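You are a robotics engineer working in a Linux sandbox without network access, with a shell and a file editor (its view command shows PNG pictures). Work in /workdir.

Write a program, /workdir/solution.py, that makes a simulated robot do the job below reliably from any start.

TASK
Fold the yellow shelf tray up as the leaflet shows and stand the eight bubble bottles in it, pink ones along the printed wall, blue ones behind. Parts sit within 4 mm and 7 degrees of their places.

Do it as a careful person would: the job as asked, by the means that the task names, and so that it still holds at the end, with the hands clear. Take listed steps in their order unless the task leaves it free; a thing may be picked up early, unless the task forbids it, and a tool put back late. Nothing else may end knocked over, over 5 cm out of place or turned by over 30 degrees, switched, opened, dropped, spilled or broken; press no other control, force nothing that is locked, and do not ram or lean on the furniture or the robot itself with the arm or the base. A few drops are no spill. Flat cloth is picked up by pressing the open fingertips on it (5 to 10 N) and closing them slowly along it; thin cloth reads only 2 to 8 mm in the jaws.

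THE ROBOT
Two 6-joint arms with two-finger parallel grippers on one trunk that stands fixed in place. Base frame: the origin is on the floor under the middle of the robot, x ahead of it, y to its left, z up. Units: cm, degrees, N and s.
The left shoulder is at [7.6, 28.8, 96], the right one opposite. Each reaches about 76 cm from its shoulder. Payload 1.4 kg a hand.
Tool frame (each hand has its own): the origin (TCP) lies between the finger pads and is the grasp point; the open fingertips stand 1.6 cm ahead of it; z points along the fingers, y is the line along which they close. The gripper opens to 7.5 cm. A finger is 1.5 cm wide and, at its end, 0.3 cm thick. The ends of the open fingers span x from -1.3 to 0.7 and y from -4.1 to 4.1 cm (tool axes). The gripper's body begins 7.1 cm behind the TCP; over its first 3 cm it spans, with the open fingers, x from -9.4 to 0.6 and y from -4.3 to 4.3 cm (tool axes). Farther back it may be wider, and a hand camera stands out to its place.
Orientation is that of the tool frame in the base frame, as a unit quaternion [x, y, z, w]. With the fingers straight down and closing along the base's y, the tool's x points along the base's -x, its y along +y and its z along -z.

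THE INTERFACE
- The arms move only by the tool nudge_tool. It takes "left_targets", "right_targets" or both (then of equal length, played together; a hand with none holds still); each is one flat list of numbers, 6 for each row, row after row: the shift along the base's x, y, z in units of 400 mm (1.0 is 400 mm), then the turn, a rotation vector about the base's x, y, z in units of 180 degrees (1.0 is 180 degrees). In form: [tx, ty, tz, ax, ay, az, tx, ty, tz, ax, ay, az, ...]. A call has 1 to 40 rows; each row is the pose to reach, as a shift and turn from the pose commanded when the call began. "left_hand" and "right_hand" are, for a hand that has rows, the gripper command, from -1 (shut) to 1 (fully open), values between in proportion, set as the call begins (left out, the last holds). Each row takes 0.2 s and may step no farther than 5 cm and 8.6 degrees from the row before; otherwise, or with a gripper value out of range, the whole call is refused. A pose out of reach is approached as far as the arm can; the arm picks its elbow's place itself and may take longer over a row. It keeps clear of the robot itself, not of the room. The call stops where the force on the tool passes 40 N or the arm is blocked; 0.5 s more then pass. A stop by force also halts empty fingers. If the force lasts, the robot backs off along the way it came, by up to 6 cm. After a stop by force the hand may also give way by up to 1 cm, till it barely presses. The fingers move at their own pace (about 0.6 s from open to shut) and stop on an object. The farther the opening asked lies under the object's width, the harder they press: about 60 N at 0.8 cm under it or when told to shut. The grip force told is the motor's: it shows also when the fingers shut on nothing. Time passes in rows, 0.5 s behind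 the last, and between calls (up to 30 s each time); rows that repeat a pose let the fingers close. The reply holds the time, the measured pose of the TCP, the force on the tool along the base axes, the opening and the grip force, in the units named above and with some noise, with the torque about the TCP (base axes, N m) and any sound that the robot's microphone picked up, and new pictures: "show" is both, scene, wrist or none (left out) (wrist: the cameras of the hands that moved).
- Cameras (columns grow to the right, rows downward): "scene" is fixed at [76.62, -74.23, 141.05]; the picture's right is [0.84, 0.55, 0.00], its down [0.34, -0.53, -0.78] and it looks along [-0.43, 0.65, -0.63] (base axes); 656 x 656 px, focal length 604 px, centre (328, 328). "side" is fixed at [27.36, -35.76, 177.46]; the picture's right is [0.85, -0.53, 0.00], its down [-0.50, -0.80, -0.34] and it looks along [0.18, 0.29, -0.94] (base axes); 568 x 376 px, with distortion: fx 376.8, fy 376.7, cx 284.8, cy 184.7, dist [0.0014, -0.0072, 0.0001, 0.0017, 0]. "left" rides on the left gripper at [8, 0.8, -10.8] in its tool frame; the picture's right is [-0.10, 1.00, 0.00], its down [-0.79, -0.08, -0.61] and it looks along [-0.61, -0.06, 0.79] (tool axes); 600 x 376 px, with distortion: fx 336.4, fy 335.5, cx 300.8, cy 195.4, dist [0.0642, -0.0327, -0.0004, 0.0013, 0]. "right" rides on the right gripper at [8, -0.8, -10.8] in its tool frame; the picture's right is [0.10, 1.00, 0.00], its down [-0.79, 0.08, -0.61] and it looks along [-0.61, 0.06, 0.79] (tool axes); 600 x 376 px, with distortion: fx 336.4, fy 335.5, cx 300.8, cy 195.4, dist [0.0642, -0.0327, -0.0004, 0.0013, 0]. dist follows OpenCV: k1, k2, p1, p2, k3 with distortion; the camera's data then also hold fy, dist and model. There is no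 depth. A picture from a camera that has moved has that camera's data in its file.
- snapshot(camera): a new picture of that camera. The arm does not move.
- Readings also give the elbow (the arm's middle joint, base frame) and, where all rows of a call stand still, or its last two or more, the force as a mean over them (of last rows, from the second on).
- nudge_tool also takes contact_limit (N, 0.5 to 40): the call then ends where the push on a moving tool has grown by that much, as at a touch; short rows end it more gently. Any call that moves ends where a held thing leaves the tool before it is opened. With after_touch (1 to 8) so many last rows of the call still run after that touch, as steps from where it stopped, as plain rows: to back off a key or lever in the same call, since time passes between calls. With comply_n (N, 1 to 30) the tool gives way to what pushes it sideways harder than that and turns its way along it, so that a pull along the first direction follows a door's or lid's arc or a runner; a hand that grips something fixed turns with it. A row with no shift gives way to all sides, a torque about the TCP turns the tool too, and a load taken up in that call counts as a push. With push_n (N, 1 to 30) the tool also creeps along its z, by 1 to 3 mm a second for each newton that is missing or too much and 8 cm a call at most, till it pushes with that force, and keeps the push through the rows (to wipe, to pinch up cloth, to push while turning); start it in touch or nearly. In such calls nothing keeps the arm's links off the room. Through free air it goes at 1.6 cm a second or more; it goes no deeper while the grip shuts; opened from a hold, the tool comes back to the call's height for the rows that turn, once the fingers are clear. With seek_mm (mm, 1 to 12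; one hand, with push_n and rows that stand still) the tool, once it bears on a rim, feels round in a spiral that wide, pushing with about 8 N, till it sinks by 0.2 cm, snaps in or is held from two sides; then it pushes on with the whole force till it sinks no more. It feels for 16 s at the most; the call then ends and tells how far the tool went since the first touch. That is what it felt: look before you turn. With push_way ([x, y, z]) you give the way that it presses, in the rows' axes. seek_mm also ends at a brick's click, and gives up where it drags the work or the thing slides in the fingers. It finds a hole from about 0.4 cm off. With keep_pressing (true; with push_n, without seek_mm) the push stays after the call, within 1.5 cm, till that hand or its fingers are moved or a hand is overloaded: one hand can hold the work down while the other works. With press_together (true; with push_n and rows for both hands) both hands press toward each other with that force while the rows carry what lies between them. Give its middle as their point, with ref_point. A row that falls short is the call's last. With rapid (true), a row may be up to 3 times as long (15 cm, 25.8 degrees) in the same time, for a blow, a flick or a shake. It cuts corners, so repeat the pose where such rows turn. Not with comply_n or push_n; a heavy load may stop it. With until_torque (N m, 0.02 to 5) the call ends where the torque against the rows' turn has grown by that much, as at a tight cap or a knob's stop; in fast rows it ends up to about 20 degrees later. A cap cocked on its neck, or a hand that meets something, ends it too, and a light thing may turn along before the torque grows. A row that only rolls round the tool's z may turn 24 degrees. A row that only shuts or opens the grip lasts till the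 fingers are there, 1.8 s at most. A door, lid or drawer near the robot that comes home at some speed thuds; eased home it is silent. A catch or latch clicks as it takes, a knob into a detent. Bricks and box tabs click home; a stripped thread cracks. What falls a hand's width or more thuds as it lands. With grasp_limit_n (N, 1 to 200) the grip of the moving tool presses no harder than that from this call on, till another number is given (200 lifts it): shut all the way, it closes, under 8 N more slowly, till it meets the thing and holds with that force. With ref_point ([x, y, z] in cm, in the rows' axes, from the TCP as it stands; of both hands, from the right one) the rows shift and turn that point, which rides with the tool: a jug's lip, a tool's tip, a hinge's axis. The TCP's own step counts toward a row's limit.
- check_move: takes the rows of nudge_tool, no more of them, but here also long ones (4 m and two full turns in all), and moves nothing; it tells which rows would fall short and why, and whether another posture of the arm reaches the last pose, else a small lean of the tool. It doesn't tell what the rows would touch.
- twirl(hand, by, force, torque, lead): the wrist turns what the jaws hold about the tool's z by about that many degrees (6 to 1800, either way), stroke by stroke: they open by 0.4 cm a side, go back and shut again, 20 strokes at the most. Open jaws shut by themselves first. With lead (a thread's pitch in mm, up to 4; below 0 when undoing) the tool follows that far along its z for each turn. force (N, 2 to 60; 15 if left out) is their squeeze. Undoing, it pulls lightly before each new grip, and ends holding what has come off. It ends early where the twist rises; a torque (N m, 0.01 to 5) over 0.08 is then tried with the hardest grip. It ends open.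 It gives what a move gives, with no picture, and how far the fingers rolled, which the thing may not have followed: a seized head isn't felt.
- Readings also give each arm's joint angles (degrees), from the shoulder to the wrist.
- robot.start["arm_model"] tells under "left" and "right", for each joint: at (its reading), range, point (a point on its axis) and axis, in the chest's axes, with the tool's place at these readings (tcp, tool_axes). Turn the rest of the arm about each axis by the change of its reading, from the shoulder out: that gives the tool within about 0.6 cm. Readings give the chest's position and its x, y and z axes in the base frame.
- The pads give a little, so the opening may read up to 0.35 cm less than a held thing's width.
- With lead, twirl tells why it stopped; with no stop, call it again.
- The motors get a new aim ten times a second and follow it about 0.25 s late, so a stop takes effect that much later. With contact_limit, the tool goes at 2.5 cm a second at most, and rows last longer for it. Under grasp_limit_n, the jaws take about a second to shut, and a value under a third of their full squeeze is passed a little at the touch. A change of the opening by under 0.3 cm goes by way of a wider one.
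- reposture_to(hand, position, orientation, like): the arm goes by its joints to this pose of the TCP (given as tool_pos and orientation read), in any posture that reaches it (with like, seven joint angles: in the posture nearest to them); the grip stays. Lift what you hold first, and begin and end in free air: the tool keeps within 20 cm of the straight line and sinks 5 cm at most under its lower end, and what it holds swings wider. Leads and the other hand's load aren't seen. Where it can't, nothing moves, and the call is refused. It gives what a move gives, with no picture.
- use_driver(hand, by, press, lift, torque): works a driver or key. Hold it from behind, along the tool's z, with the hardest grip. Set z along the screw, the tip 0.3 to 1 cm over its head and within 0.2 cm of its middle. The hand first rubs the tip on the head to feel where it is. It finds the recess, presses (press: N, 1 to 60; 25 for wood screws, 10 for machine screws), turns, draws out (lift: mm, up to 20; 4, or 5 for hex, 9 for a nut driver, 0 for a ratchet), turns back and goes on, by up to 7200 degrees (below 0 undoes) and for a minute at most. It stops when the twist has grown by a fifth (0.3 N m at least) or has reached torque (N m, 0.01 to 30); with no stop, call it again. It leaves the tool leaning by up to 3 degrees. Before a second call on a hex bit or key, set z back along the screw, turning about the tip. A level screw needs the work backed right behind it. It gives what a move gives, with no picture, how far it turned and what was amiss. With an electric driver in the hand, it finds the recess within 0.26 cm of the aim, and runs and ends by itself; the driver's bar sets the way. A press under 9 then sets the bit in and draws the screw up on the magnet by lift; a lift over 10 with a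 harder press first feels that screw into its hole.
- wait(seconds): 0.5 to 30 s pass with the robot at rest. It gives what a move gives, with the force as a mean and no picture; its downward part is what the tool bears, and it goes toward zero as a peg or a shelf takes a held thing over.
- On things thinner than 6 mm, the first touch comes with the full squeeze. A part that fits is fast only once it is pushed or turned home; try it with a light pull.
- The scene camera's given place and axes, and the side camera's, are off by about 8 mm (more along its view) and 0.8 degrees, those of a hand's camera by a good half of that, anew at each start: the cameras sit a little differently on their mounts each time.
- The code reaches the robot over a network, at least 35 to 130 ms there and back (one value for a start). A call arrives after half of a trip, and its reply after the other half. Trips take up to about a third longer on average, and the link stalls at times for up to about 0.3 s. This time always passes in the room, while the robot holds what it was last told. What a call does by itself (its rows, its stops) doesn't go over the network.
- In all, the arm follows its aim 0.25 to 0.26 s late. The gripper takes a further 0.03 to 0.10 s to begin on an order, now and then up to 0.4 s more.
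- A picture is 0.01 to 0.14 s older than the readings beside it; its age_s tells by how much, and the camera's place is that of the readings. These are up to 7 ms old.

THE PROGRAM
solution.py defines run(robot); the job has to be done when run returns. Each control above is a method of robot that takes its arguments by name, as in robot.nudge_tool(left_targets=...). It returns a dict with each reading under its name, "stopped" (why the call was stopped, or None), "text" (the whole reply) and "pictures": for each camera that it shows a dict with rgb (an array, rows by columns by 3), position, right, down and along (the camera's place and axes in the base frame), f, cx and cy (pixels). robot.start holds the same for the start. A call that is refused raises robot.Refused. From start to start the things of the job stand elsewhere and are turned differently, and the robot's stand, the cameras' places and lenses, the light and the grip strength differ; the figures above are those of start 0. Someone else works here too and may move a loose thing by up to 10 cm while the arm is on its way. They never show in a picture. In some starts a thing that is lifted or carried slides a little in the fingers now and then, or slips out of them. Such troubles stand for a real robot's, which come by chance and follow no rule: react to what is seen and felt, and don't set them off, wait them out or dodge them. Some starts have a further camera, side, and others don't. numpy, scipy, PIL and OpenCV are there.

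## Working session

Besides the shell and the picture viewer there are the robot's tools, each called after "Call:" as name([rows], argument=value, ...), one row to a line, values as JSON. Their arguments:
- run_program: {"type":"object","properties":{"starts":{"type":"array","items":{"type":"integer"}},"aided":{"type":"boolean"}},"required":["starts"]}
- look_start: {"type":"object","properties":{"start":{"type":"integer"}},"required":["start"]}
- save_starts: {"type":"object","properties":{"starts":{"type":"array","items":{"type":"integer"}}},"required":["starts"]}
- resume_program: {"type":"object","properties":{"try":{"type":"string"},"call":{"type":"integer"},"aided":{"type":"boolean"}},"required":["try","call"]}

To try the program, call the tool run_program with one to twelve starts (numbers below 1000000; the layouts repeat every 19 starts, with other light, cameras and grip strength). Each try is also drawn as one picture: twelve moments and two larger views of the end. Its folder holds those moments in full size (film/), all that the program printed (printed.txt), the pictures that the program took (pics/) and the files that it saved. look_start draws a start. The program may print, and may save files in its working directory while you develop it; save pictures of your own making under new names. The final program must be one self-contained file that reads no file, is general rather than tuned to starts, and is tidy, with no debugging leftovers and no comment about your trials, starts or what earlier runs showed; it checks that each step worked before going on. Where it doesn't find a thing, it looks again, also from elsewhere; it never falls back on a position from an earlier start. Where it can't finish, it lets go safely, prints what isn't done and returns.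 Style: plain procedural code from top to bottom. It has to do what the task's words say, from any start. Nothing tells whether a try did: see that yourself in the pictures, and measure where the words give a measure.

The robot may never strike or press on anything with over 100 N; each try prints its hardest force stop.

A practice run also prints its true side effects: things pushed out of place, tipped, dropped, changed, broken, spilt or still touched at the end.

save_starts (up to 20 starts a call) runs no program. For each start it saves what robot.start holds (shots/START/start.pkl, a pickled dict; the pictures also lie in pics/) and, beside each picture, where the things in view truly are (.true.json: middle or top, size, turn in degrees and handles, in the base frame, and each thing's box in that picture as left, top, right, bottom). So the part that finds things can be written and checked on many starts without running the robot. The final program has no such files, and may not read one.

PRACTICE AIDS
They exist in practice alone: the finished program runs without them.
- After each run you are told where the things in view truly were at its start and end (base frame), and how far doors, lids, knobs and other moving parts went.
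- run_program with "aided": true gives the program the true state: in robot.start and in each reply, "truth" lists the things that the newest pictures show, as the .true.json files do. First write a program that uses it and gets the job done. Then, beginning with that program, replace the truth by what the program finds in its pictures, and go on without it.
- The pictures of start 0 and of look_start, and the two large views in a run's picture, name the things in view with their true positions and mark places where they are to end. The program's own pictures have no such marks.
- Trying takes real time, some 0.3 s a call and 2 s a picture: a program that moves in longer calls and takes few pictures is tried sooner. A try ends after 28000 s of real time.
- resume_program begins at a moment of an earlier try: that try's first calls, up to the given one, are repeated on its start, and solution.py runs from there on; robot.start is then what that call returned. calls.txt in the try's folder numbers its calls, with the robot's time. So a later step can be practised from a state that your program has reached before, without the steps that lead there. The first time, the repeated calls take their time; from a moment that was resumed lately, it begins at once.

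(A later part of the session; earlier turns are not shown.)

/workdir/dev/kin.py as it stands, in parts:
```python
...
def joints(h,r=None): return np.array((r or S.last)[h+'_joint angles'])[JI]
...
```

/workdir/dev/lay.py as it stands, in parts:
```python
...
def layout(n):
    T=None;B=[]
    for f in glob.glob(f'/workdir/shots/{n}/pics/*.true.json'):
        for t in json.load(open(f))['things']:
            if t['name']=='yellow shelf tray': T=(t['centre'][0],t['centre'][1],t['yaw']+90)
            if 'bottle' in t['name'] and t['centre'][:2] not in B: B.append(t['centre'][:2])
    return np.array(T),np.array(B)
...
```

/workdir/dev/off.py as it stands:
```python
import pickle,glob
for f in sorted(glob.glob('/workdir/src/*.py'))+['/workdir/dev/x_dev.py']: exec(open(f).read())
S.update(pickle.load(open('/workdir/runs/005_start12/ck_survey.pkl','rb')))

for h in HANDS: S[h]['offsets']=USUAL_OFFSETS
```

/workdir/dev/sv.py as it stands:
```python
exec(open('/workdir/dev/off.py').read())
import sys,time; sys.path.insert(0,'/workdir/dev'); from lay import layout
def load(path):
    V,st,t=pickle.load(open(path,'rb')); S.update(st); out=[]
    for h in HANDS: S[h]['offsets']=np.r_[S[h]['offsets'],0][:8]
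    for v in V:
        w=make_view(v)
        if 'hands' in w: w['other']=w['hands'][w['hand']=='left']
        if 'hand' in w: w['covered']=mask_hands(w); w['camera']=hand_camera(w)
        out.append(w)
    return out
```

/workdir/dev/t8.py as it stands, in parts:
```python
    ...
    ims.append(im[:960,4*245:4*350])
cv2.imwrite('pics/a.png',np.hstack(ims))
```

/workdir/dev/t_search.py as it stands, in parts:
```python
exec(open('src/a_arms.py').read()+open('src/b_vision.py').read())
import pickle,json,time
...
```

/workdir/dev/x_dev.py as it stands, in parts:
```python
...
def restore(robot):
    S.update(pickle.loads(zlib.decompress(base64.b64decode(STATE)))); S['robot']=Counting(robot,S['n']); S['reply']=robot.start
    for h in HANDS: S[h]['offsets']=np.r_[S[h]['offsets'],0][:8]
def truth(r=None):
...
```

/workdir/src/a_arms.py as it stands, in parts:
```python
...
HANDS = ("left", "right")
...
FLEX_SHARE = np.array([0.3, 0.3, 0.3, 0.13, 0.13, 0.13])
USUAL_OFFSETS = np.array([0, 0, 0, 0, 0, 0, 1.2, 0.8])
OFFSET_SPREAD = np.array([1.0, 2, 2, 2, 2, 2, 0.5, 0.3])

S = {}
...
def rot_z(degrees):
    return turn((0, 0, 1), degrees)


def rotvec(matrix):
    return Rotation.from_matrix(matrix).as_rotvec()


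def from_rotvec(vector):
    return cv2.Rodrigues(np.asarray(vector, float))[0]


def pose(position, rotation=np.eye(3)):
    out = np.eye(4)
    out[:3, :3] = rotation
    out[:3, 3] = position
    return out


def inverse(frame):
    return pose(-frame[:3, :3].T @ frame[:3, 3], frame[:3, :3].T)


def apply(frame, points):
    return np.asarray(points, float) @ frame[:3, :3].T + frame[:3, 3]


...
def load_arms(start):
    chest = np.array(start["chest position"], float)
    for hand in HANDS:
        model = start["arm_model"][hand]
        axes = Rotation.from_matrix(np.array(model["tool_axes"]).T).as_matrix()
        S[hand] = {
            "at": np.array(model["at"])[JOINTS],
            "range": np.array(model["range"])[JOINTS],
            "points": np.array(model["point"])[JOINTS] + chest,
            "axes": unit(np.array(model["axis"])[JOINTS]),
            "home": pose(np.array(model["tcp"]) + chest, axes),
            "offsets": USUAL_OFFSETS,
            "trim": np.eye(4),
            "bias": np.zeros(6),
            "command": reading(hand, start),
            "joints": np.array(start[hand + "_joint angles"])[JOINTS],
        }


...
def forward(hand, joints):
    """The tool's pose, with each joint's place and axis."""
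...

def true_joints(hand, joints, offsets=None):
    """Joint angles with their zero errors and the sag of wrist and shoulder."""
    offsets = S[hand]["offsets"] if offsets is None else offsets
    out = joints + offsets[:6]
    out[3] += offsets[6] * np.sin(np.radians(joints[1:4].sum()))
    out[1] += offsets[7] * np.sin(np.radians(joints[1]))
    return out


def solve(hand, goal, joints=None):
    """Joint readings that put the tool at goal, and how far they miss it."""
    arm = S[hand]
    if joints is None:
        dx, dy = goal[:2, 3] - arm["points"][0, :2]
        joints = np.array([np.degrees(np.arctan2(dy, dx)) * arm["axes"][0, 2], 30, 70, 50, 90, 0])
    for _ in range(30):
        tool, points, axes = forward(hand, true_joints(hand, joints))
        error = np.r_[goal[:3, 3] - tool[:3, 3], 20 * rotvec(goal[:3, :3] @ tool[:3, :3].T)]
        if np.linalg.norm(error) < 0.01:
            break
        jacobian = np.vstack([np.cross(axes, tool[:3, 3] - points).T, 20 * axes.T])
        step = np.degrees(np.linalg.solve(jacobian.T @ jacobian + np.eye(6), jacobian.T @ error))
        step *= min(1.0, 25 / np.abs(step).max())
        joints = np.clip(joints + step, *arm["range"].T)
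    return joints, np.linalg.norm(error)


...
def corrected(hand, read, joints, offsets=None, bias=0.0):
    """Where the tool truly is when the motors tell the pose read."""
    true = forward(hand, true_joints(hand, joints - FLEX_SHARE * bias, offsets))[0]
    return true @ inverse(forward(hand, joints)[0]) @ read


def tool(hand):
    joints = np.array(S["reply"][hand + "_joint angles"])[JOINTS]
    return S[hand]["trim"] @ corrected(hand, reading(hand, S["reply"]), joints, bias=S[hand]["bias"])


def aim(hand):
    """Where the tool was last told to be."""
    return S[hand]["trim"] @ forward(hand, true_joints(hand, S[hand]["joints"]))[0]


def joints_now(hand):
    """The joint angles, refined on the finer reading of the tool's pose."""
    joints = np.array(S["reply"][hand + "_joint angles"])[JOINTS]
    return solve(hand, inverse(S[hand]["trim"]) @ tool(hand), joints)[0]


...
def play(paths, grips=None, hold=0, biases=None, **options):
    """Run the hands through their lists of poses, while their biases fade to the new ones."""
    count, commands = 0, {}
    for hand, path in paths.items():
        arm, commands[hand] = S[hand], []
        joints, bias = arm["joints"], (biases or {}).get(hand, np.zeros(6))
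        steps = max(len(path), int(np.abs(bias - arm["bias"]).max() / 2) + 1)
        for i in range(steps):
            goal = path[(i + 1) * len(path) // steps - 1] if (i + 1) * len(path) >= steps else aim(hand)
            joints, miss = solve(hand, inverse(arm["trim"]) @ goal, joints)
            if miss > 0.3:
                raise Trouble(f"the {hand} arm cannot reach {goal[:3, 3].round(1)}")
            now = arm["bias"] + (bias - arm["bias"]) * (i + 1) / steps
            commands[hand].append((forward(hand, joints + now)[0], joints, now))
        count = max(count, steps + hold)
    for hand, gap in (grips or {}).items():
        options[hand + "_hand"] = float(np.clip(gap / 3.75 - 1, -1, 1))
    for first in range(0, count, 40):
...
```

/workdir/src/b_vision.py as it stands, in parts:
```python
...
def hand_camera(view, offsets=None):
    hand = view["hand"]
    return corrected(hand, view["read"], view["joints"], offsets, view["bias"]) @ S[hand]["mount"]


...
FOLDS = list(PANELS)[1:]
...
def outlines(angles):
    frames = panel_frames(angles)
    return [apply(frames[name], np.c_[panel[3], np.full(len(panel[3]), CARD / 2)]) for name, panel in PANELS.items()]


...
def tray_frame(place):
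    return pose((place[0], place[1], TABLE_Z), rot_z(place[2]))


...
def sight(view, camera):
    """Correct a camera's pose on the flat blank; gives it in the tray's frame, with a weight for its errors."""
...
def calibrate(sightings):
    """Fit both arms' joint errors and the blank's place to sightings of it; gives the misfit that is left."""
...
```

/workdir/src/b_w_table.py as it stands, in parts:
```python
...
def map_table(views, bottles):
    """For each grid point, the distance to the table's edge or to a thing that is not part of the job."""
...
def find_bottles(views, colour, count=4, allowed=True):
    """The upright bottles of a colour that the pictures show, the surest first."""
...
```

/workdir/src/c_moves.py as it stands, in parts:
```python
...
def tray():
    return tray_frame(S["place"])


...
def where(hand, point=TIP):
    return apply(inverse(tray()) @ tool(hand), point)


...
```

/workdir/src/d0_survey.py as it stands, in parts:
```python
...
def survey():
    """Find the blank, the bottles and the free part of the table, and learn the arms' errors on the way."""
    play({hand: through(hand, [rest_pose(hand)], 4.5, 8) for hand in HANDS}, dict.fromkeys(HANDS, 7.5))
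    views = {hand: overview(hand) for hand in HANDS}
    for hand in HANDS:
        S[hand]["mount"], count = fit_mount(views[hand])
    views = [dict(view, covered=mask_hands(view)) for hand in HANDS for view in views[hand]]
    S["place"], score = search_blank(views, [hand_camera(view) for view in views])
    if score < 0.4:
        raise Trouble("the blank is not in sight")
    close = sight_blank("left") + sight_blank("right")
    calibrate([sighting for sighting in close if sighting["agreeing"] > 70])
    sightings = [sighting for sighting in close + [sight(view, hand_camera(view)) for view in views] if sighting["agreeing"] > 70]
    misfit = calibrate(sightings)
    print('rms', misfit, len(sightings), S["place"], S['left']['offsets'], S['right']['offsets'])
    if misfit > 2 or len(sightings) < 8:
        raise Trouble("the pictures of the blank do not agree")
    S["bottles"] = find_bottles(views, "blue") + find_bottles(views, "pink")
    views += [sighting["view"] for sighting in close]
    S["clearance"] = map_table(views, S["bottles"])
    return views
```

```bash
cd /workdir; cat dev/lay.py; cat > dev/t10.py <<'E'
exec(open('/workdir/dev/sv.py').read())
import os
out={}
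for d in sorted(glob.glob('runs/09[45]_start*')):
    n=int(d.split('start')[1])
    V=load(f'{d}/v_survey.pkl'); T,B=layout(n)
    sg=[sight(v,hand_camera(v)) for v in V]; sg=[s for s in sg if s['agreeing']>70]
    for s in sg: s['view']={k:s['view'][k] for k in ('hand','read','joints','bias')}
    out[n]=(sg,T,{h:S[h] for h in HANDS},S['place'])
pickle.dump(out,open('pics/sight.pkl','wb'))
E
time python3 dev/t10.py; python3 -c "
import pickle,numpy as np
st=pickle.load(open('shots/13/start.pkl','rb')); print(st['arm_model']['left'])"
```

```text
import json,glob,numpy as np
def layout(n):
    T=None;B=[]
    for f in glob.glob(f'/workdir/shots/{n}/pics/*.true.json'):
        for t in json.load(open(f))['things']:
            if t['name']=='yellow shelf tray': T=(t['centre'][0],t['centre'][1],t['yaw']+90)
            if 'bottle' in t['name'] and t['centre'][:2] not in B: B.append(t['centre'][:2])
    return np.array(T),np.array(B)
if __name__=='__main__':
  for n in range(19):
    T,B=layout(n); a=np.radians(T[2]); R=np.array([[np.cos(a),-np.sin(a)],[np.sin(a),np.cos(a)]]); b=(B-T[:2])@R
    b=b[np.argsort(b[:,1])]
    print(n,T,' '.join(f'({x:.0f},{y:.0f})' for x,y in b))
{'at': [25.95, 7.78, 0.0, 85.75, 84.34, 89.65, 25.43], 'range': [[-148.0, 173.0], [-88.0, 118.0], [0.0, 0.0], [2.0, 175.0], [-88.0, 88.0], [2.0, 178.0], [-118.0, 118.0]], 'point': [[6.0, 30.0, -4.09], [7.8, 29.12, 0.0], [7.8, 29.12, 0.0], [11.01, 27.56, 26.16], [33.33, 16.7, 30.64], [37.13, 14.85, 23.39], [33.69, 16.5, 19.72]], 'axis': [[0.0, 0.0, -1.0], [0.4376, 0.8992, 0.0], [0.0, 0.0, 0.0], [0.4376, 0.8992, 0.0], [0.4376, 0.8992, 0.0], [0.8985, -0.4373, 0.0372], [-0.0307, 0.0218, 0.9993]], 'slides': [False, False, False, False, False, False, False], 'tcp': [29.69, 16.25, 6.49], 'tool_axes': [[-0.9995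, 0.0088, -0.0309], [0.0095, 0.9997, -0.0215], [0.0307, -0.0218, -0.9993]]}
real	0m21.799s
user	0m21.797s
sys	0m0.188s
```

```bash
cd /workdir; cat > dev/t11.py <<'E'
exec(open('/workdir/dev/off.py').read())
D=pickle.load(open('pics/sight.pkl','rb'))
def fit(n,extra,sp=OFFSET_SPREAD,fixed=False,show=False):
    sg,T,arms,place=D[n]; S.update(arms); ne=len(extra)
    def misfit(x):
        o=dict(zip(HANDS,x[3:].reshape(2,-1))); tr=tray_frame(x)
        out=[np.r_[(o[h][:8]-USUAL_OFFSETS)/sp,o[h][8:]] for h in HANDS]+[(x[:3]-T)/[.05,.05,.3]*fixed]
        for s in sg:
            v=s['view']; h=v['hand']; e=o[h][8:]*extra
            c=corrected(h,v['read'],v['joints'],o[h][:8])
            c=pose(e[9:12])@c@pose(e[:3],from_rotvec(np.radians(e[3:6])))@S[h]['mount']@pose(e[6:9])
            err=c@inverse(tr@s['camera'])
            out.append(s['weight']@np.r_[apply(err,tr[:3,3])-tr[:3,3],rotvec(err[:3,:3])])
        return np.concatenate(out)
    x0=np.r_[place,arms['left']['offsets'],np.zeros(ne),arms['right']['offsets'],np.zeros(ne)]
    f=least_squares(misfit,x0,max_nfev=6)
    o=f.x[3:].reshape(2,-1); J=f.jac
    if show: print(n,round(2*f.cost),f.x[:3]-T,*[np.r_[a[:8],(a[8:]*extra)[extra>0]] for a in o])
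    pri=np.r_[sp,np.ones(ne)]; H=(J.T@J)
    return 2*f.cost+np.linalg.slogdet(H)[1]+4*np.log(sp).sum(), f.x[:3]-T
z=np.zeros(3); o=np.ones(3)
if __name__=='__main__':
  for name,e,sp in (('base',np.r_[z,z,z,z],OFFSET_SPREAD),('toolshift',np.r_[.5*o,z,z,z],OFFSET_SPREAD),('toolrot',np.r_[z,2*o,z,z],OFFSET_SPREAD),('toolrot only',np.r_[z,2*o,z,z],np.r_[.5,.5,.5,.5,.5,.5,.5,.3]),('baseshift',np.r_[z,z,z,.5*o],OFFSET_SPREAD),('cam',np.r_[z,z,.3*o,z],OFFSET_SPREAD)):
    r=[fit(n,e,sp,True) for n in (2,5,6,7,12,13,14,16,18)]
    print(name,np.array([a for a,b in r]).round(0),sum(a for a,b in r).round(0))
E
time python3 dev/t11.py
```

```text
base [349. 222. 189. 267. 228. 407. 224. 162. 203.] 2251.0
toolshift [304. 217. 191. 233. 224. 349. 217. 173. 189.] 2097.0
toolrot [340. 207. 189. 253. 211. 372. 211. 168. 189.] 2141.0
toolrot only [402. 232. 257. 262. 230. 527. 284. 186. 216.] 2595.0
baseshift [193. 161. 163. 179. 168. 189. 177. 154. 164.] 1549.0
cam [302. 214. 186. 230. 220. 349. 216. 169. 186.] 2071.0
real	0m39.368s
user	1m1.264s
sys	0m0.044s
```

```bash
cd /workdir; cat > dev/t12.py <<'E'
__name__='x'
exec(open('/workdir/dev/t11.py').read())
for n in range(19): fit(n,np.r_[z,z,z,.5*o],OFFSET_SPREAD,True,True)
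for name,e,sp in (('baseshift',np.r_[z,z,z,.5*o],OFFSET_SPREAD),('base+tool',np.r_[.3*o,z,z,.5*o],OFFSET_SPREAD),('base+rot',np.r_[z,o,z,.5*o],OFFSET_SPREAD),('base+cam',np.r_[z,z,.2*o,.5*o],OFFSET_SPREAD),('tight',np.r_[z,z,z,.7*o],np.r_[.4,.4,.4,2,2,2,.3,.2])):
    r=[fit(n,e,sp,True) for n in (2,5,6,7,12,13,14,16,18)]
    print(name,np.array([a for a,b in r]).round(0),sum(a for a,b in r).round(0))
E
time python3 dev/t12.py
```

```text
0 49 [-0.02  0.   -0.21] [-0.02 -0.42  0.33  0.56  1.14  1.02  1.34  0.57  0.22 -0.18 -0.04] [ 0.07 -0.19  0.27  2.65  1.07  0.68  1.45  0.77  1.31  0.17  0.06]
1 46 [-0.    0.   -0.18] [ 0.29 -0.36  0.45 -0.07  2.95 -1.06  1.44  0.55 -0.06 -0.61  0.13] [ 0.73 -0.95  0.76 -0.78  1.82 -1.91  1.04  0.81  0.18  0.27  0.1 ]
2 93 [-0.02 -0.    0.06] [-0.26 -0.58  1.11  2.77 -0.27  0.63  1.17  0.88  1.68 -0.04  0.09] [-0.64  0.43 -0.41  1.95 -0.3   0.31  1.53  0.76  0.74  0.16  0.2 ]
3 72 [-0.01 -0.    0.01] [-0.86 -0.54  0.14  0.26 -2.56  0.89  1.32  0.76  0.25  0.35  0.05] [-0.08 -0.71  0.82  0.56  0.23  0.22  1.2   0.76  0.61  0.14  0.23]
4 45 [-0.01 -0.01  0.03] [-0.2  -0.97  0.71 -0.67 -1.13 -1.59  1.12  0.72  0.12  0.09  0.05] [-0.12  0.63 -0.52  2.25  2.55 -3.38  1.5   0.53  0.71  0.63  0.29]
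5 64 [-0.02 -0.   -0.02] [ 0.06 -0.79  0.87  0.31 -0.91  0.22  1.4   0.98  0.76  0.15  0.11] [-0.75 -0.73  1.38  2.05  0.36  3.47  1.44  0.87  1.18  0.18  0.14]
6 65 [-0.02 -0.    0.16] [-0.81  0.56 -0.89  4.23 -1.07  1.66  1.41  0.6   1.06  0.23  0.01] [-0.36 -1.09  0.97 -0.11 -2.14 -2.04  1.22  0.9   0.59 -0.16  0.03]
7 80 [-0.    0.    0.21] [-0.5  -1.03  1.02  1.66  0.17 -0.83  1.16  0.89  1.1  -0.4  -0.1 ] [ 0.18 -0.33 -0.16 -2.71  0.41 -2.3   1.6   1.02 -0.81  0.09  0.26]
8 52 [-0.    0.    0.23] [-0.05 -0.85  0.85  1.07  0.81 -2.58  1.16  0.81  0.94 -0.44  0.04] [-0.19 -0.57  0.03 -0.97  0.39 -0.66  1.33  0.69 -0.47  0.3   0.06]
9 53 [-0.01 -0.    0.14] [ 0.2  -0.8   0.59 -0.24  0.54 -0.37  1.14  0.74  0.26 -0.03  0.19] [-0.09 -0.59  0.59  0.97  2.19  2.69  1.43  0.47  0.27  0.48 -0.02]
10 85 [-0.01  0.    0.  ] [ 0.36 -0.51  0.75 -0.22  1.49 -4.94  1.19  0.74  0.45 -0.44  0.39] [-1.18 -0.22 -0.19  2.17 -2.35 -1.27  1.3   0.92  0.67  0.21  0.08]
11 41 [-0.01 -0.   -0.02] [-0.44 -0.04 -0.02 -0.42 -2.36 -2.19  1.2   0.61  0.1   0.31  0.22] [-0.08 -0.23  0.34  1.19  1.28  4.8   1.28  0.72  0.5   0.08  0.19]
12 69 [-0.01  0.01  0.01] [-0.06 -0.83  0.99  1.4   1.55 -1.75  1.06  0.89  0.89 -0.65  0.04] [ 0.03 -1.08  0.56 -2.25 -1.03 -0.53  1.38  0.87 -0.35 -0.19 -0.01]
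13 92 [-0.01  0.    0.51] [-0.01 -0.18  0.66  5.28  1.18 -0.18  1.4   0.79  2.34 -0.3  -0.01] [ 0.17 -0.96  0.5  -3.56 -0.54  0.01  1.52  1.15 -1.01 -0.12  0.04]
14 78 [-0.   -0.   -0.12] [ 0.36 -1.21  0.61 -2.41 -0.46  0.58  1.16  0.95 -0.53  0.3   0.09] [-1.05  0.98 -0.05  2.49 -1.08  0.31  1.72  0.89  0.96 -0.01  0.46]
15 76 [-0.01 -0.    0.11] [-0.79 -0.24  0.27  0.85 -2.13 -0.96  1.17  0.77  0.63  0.2   0.32] [ 0.28 -1.06  0.81 -0.73  1.71  4.57  1.19  0.75 -0.01  0.09  0.11]
16 56 [ 0.01 -0.    0.02] [-0.18 -0.99  0.72 -1.54 -0.25  1.51  1.41  0.93 -0.42 -0.04  0.01] [ 0.26 -1.34  0.97 -3.03  0.55  0.29  1.39  1.09 -0.61  0.25 -0.  ]
17 54 [-0.    0.   -0.08] [-0.53  0.13 -0.76  0.49 -0.96 -4.17  1.18  0.77  0.11 -0.25  0.18] [-0.33 -0.65  0.8  -0.48 -0.68  0.09  1.05  0.64  0.33  0.05  0.34]
18 65 [ 0.   -0.01 -0.22] [-0.44 -0.82  0.68 -3.54 -1.66  0.37  1.54  0.94 -0.85  0.28  0.09] [ 0.12 -0.79  0.77  0.77  1.64  2.67  1.15  0.8   0.6   0.28  0.17]
baseshift [193. 161. 163. 179. 168. 189. 177. 154. 164.] 1549.0
base+tool [196. 168. 167. 174. 175. 192. 180. 160. 163.] 1576.0
base+rot [187. 157. 159. 169. 157. 185. 166. 153. 158.] 1489.0
base+cam [194. 165. 164. 173. 172. 190. 179. 158. 162.] 1557.0
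tight [182. 158. 158. 172. 162. 170. 176. 152. 158.] 1488.0
real	0m42.985s
user	1m7.231s
sys	0m0.048s
```

```bash
cd /workdir; python3 - <<'E'
p='src/a_arms.py'; s=open(p).read()
s=s.replace('''USUAL_OFFSETS = np.array([0, 0, 0, 0, 0, 0, 1.2, 0.8])
OFFSET_SPREAD = np.array([1.0, 2, 2, 2, 2, 2, 0.5, 0.3])''','''USUAL_OFFSETS = np.array([0, -0.5, 0.5, 0, 0, 0, 1.3, 0.8, 0.3, 0, 0.1])
OFFSET_SPREAD = np.array([0.5, 0.6, 0.6, 2.5, 2.5, 2.5, 0.3, 0.2, 1.0, 0.4, 0.2])''')
s=s.replace('''            "trim": np.eye(4),\n''','')
i=s.index('def true_joints'); j=s.index('def solve')
s=s[:i]+'''def true_forward(hand, joints, offsets=None):
    """The same with the arm's offsets: six zero errors, the sag of wrist and shoulder, and a shift."""
    offsets = S[hand]["offsets"] if offsets is None else offsets
    true = joints + offsets[:6]
    true[3] += offsets[6] * np.sin(np.radians(joints[1:4].sum()))
    true[1] += offsets[7] * np.sin(np.radians(joints[1]))
    frame, points, axes = forward(hand, true)
    return pose(offsets[8:]) @ frame, points + offsets[8:], axes


'''+s[j:]
s=s.replace('forward(hand, true_joints(hand, joints))','true_forward(hand, joints)')
s=s.replace('forward(hand, true_joints(hand, joints - FLEX_SHARE * bias, offsets))','true_forward(hand, joints - FLEX_SHARE * bias, offsets)')
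s=s.replace('S[hand]["trim"] @ forward(hand, true_joints(hand, S[hand]["joints"]))','true_forward(hand, S[hand]["joints"])')
s=s.replace('S[hand]["trim"] @ ','').replace('inverse(S[hand]["trim"]) @ ','').replace('inverse(arm["trim"]) @ ','')
open(p,'w').write(s)
p='dev/x_dev.py'; s=open(p).read()
s=s.replace("np.r_[S[h]['offsets'],0][:8]","np.r_[S[h]['offsets'],0,0,0,0][:11]"); open(p,'w').write(s)
p='dev/sv.py'; s=open(p).read()
s=s.replace("np.r_[S[h]['offsets'],0][:8]","np.r_[S[h]['offsets'],0,0,0,0][:11]"); open(p,'w').write(s)
E
grep -n "trim\|true_joints" src/*.py; grep -n "inverse(S\[hand\]" src/a_arms.py
cat > dev/t13.py <<'E'
exec(open('/workdir/dev/sv.py').read())
def rigid(P,Q):
    p,q=P.mean(0),Q.mean(0); H=(P-p).T@(Q-q); a=np.degrees(np.arctan2(H[0,1]-H[1,0],H[0,0]+H[1,1])); return (P-p)@rot_z(a)[:2,:2].T+q-Q
D=pickle.load(open('pics/sight.pkl','rb')); out={}
for d in sorted(glob.glob('runs/09[45]_start*')):
    n=int(d.split('start')[1])
    V=load(f'{d}/v_survey.pkl'); T,B=layout(n)
    rms=calibrate(D[n][0]); bs=find_bottles(V,'blue')+find_bottles(V,'pink'); P=np.array([b['at'][:2] for b in bs]+[S['place'][:2]])
    Q=np.array([B[np.linalg.norm(B-p,axis=1).argmin()] for p in P[:-1]]+[T[:2]])
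    print(n,round(rms,2),S['place']-T,np.linalg.norm(rigid(P,Q),axis=1),[b['dbg'][1] for b in bs].__repr__().replace('np.int64',''),[b for b in B if np.linalg.norm(P-b,axis=1).min()>3])
    S['bottles']=bs; S['clearance']=map_table(V,bs); out[n]=dict(S); out[n].update({h:dict(S[h]) for h in HANDS})
pickle.dump(out,open('pics/states.pkl','wb'))
E
time python3 dev/t13.py
```

```text
0 0.72 [-0.61 -0.08 -0.38] [0.09 0.07 0.14 0.09 0.13 0.06 0.19 0.2  0.08] [(168), (197), (130), (127), (160), (96), (93), (68)] []
1 0.7 [ 0.28  0.03 -0.48] [0.12 0.19 0.07 0.05 0.14 0.16 0.24 0.87 0.07] [(148), (163), (132), (77), (198), (125), (86), (38)] []
2 0.95 [-1.18 -0.03  0.21] [0.26 0.03 0.24 0.13 0.03 0.04 0.09 0.1  0.03] [(145), (89), (80), (45), (215), (149), (132), (101)] []
3 0.86 [-0.24 -0.52 -0.35] [0.02 0.08 0.12 0.04 0.06 0.12 0.02 0.19 0.03] [(186), (155), (143), (96), (182), (96), (103), (64)] []
4 0.66 [-0.26 -0.54 -0.17] [0.16 0.19 0.23 0.39 0.2  0.14 0.4  0.21 0.2 ] [(136), (138), (127), (62), (156), (109), (60), (52)] []
5 0.8 [-0.8  -0.03  0.29] [0.08 0.12 0.22 0.1  0.07 0.04 0.09 0.1  0.06] [(230), (96), (94), (52), (184), (132), (110), (94)] []
6 0.78 [-0.73 -0.05  0.19] [0.08 0.03 0.18 0.07 0.09 0.08 0.11 0.16 0.08] [(138), (88), (89), (62), (192), (177), (108), (74)] []
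7 0.9 [ 0.19  0.02 -0.  ] [0.24 0.09 0.13 0.07 0.45 0.19 0.08 0.18 0.1 ] [(123), (125), (94), (88), (161), (148), (93), (58)] []
8 0.74 [0.03 0.19 0.43] [0.14 0.15 0.07 0.06 0.06 0.1  0.07 0.02 0.09] [(118), (105), (121), (99), (217), (218), (136), (147)] []
9 0.75 [ 0.01 -0.14  0.29] [0.06 0.03 0.11 0.11 0.12 0.16 0.2  0.03 0.04] [(194), (152), (136), (128), (118), (132), (102), (109)] []
10 0.93 [-0.43  0.63  0.66] [0.1  0.05 0.08 0.14 0.03 0.03 0.18 0.29 0.1 ] [(202), (193), (151), (56), (196), (131), (78), (61)] []
11 0.62 [-0.16 -0.32 -0.21] [0.06 0.21 0.12 0.21 0.06 0.09 0.09 0.12 0.04] [(126), (96), (101), (68), (178), (132), (88), (79)] []
12 0.81 [0.06 0.47 0.04] [0.07 0.06 0.07 0.06 0.08 0.18 0.14 0.18 0.11] [(115), (144), (106), (79), (230), (213), (147), (101)] []
13 0.79 [-0.41  0.32  0.79] [0.11 0.06 0.11 0.05 0.12 0.15 0.08 0.17 0.05] [(88), (90), (92), (66), (254), (139), (129), (69)] []
14 0.91 [-0.09  0.07  0.29] [0.24 0.06 0.27 0.06 0.06 0.07 0.1  0.19 0.04] [(98), (112), (73), (80), (241), (155), (144), (87)] []
15 0.82 [-0.1  -0.48 -0.28] [0.03 0.05 0.   0.07 0.07 0.09 0.1  0.12 0.02] [(180), (123), (92), (72), (162), (113), (104), (58)] []
16 0.79 [ 0.94 -0.22 -0.18] [0.04 0.09 0.17 0.03 0.11 0.11 0.04 0.09 0.11] [(117), (133), (76), (63), (215), (160), (143), (137)] []
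17 0.77 [-0.09  0.08 -0.12] [0.15 0.06 0.17 0.18 0.08 0.11 0.08 0.2  0.17] [(173), (155), (128), (70), (173), (180), (180), (97)] []
18 0.79 [ 0.4  -0.51 -0.66] [0.03 0.05 0.09 0.05 0.06 0.09 0.21 0.18 0.02] [(162), (143), (73), (79), (190), (159), (160), (106)] []
real	0m48.099s
user	0m48.007s
sys	0m0.244s
```

```bash
cd /workdir; cat > dev/t14.py <<'E'
exec(open('/workdir/dev/off.py').read())
ST=pickle.load(open('pics/states.pkl','rb')); ims=[]
def px(p): return (int((72-p[1])*2.6*16),int((80-p[0])*2.6*16))
for n in range(19):
    S.update(ST[n]); c=S['clearance'][::-1,::-1]
    im=cv2.resize(np.dstack([np.where(c>0,120+np.minimum(c,10)*13,0)]*3).astype('u1'),None,fx=1.3,fy=1.3)
    for o in outlines(dict.fromkeys(FOLDS,0.)): cv2.polylines(im,[np.array([px(p) for p in apply(tray(),o)])],True,(0,160,220),1,shift=4)
    for b in S['bottles']: cv2.circle(im,px(b['at']),int(2.1*2.6*16),(255,0,0) if b['colour']=='blue' else (200,0,255),-1,shift=4)
    for x in (20,30,40,50,60): cv2.circle(im,px((x,0)),32,(0,0,255) if x==40 else (0,130,0),-1,shift=4)
    cv2.putText(im,str(n),(3,16),0,.6,(0,255,0),2); ims.append(im)
ims.append(ims[0]*0)
cv2.imwrite('pics/a.png',np.vstack([np.hstack(ims[i:i+4]) for i in range(0,20,4)]))
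E
python3 dev/t14.py
```

```text
(no output)
```

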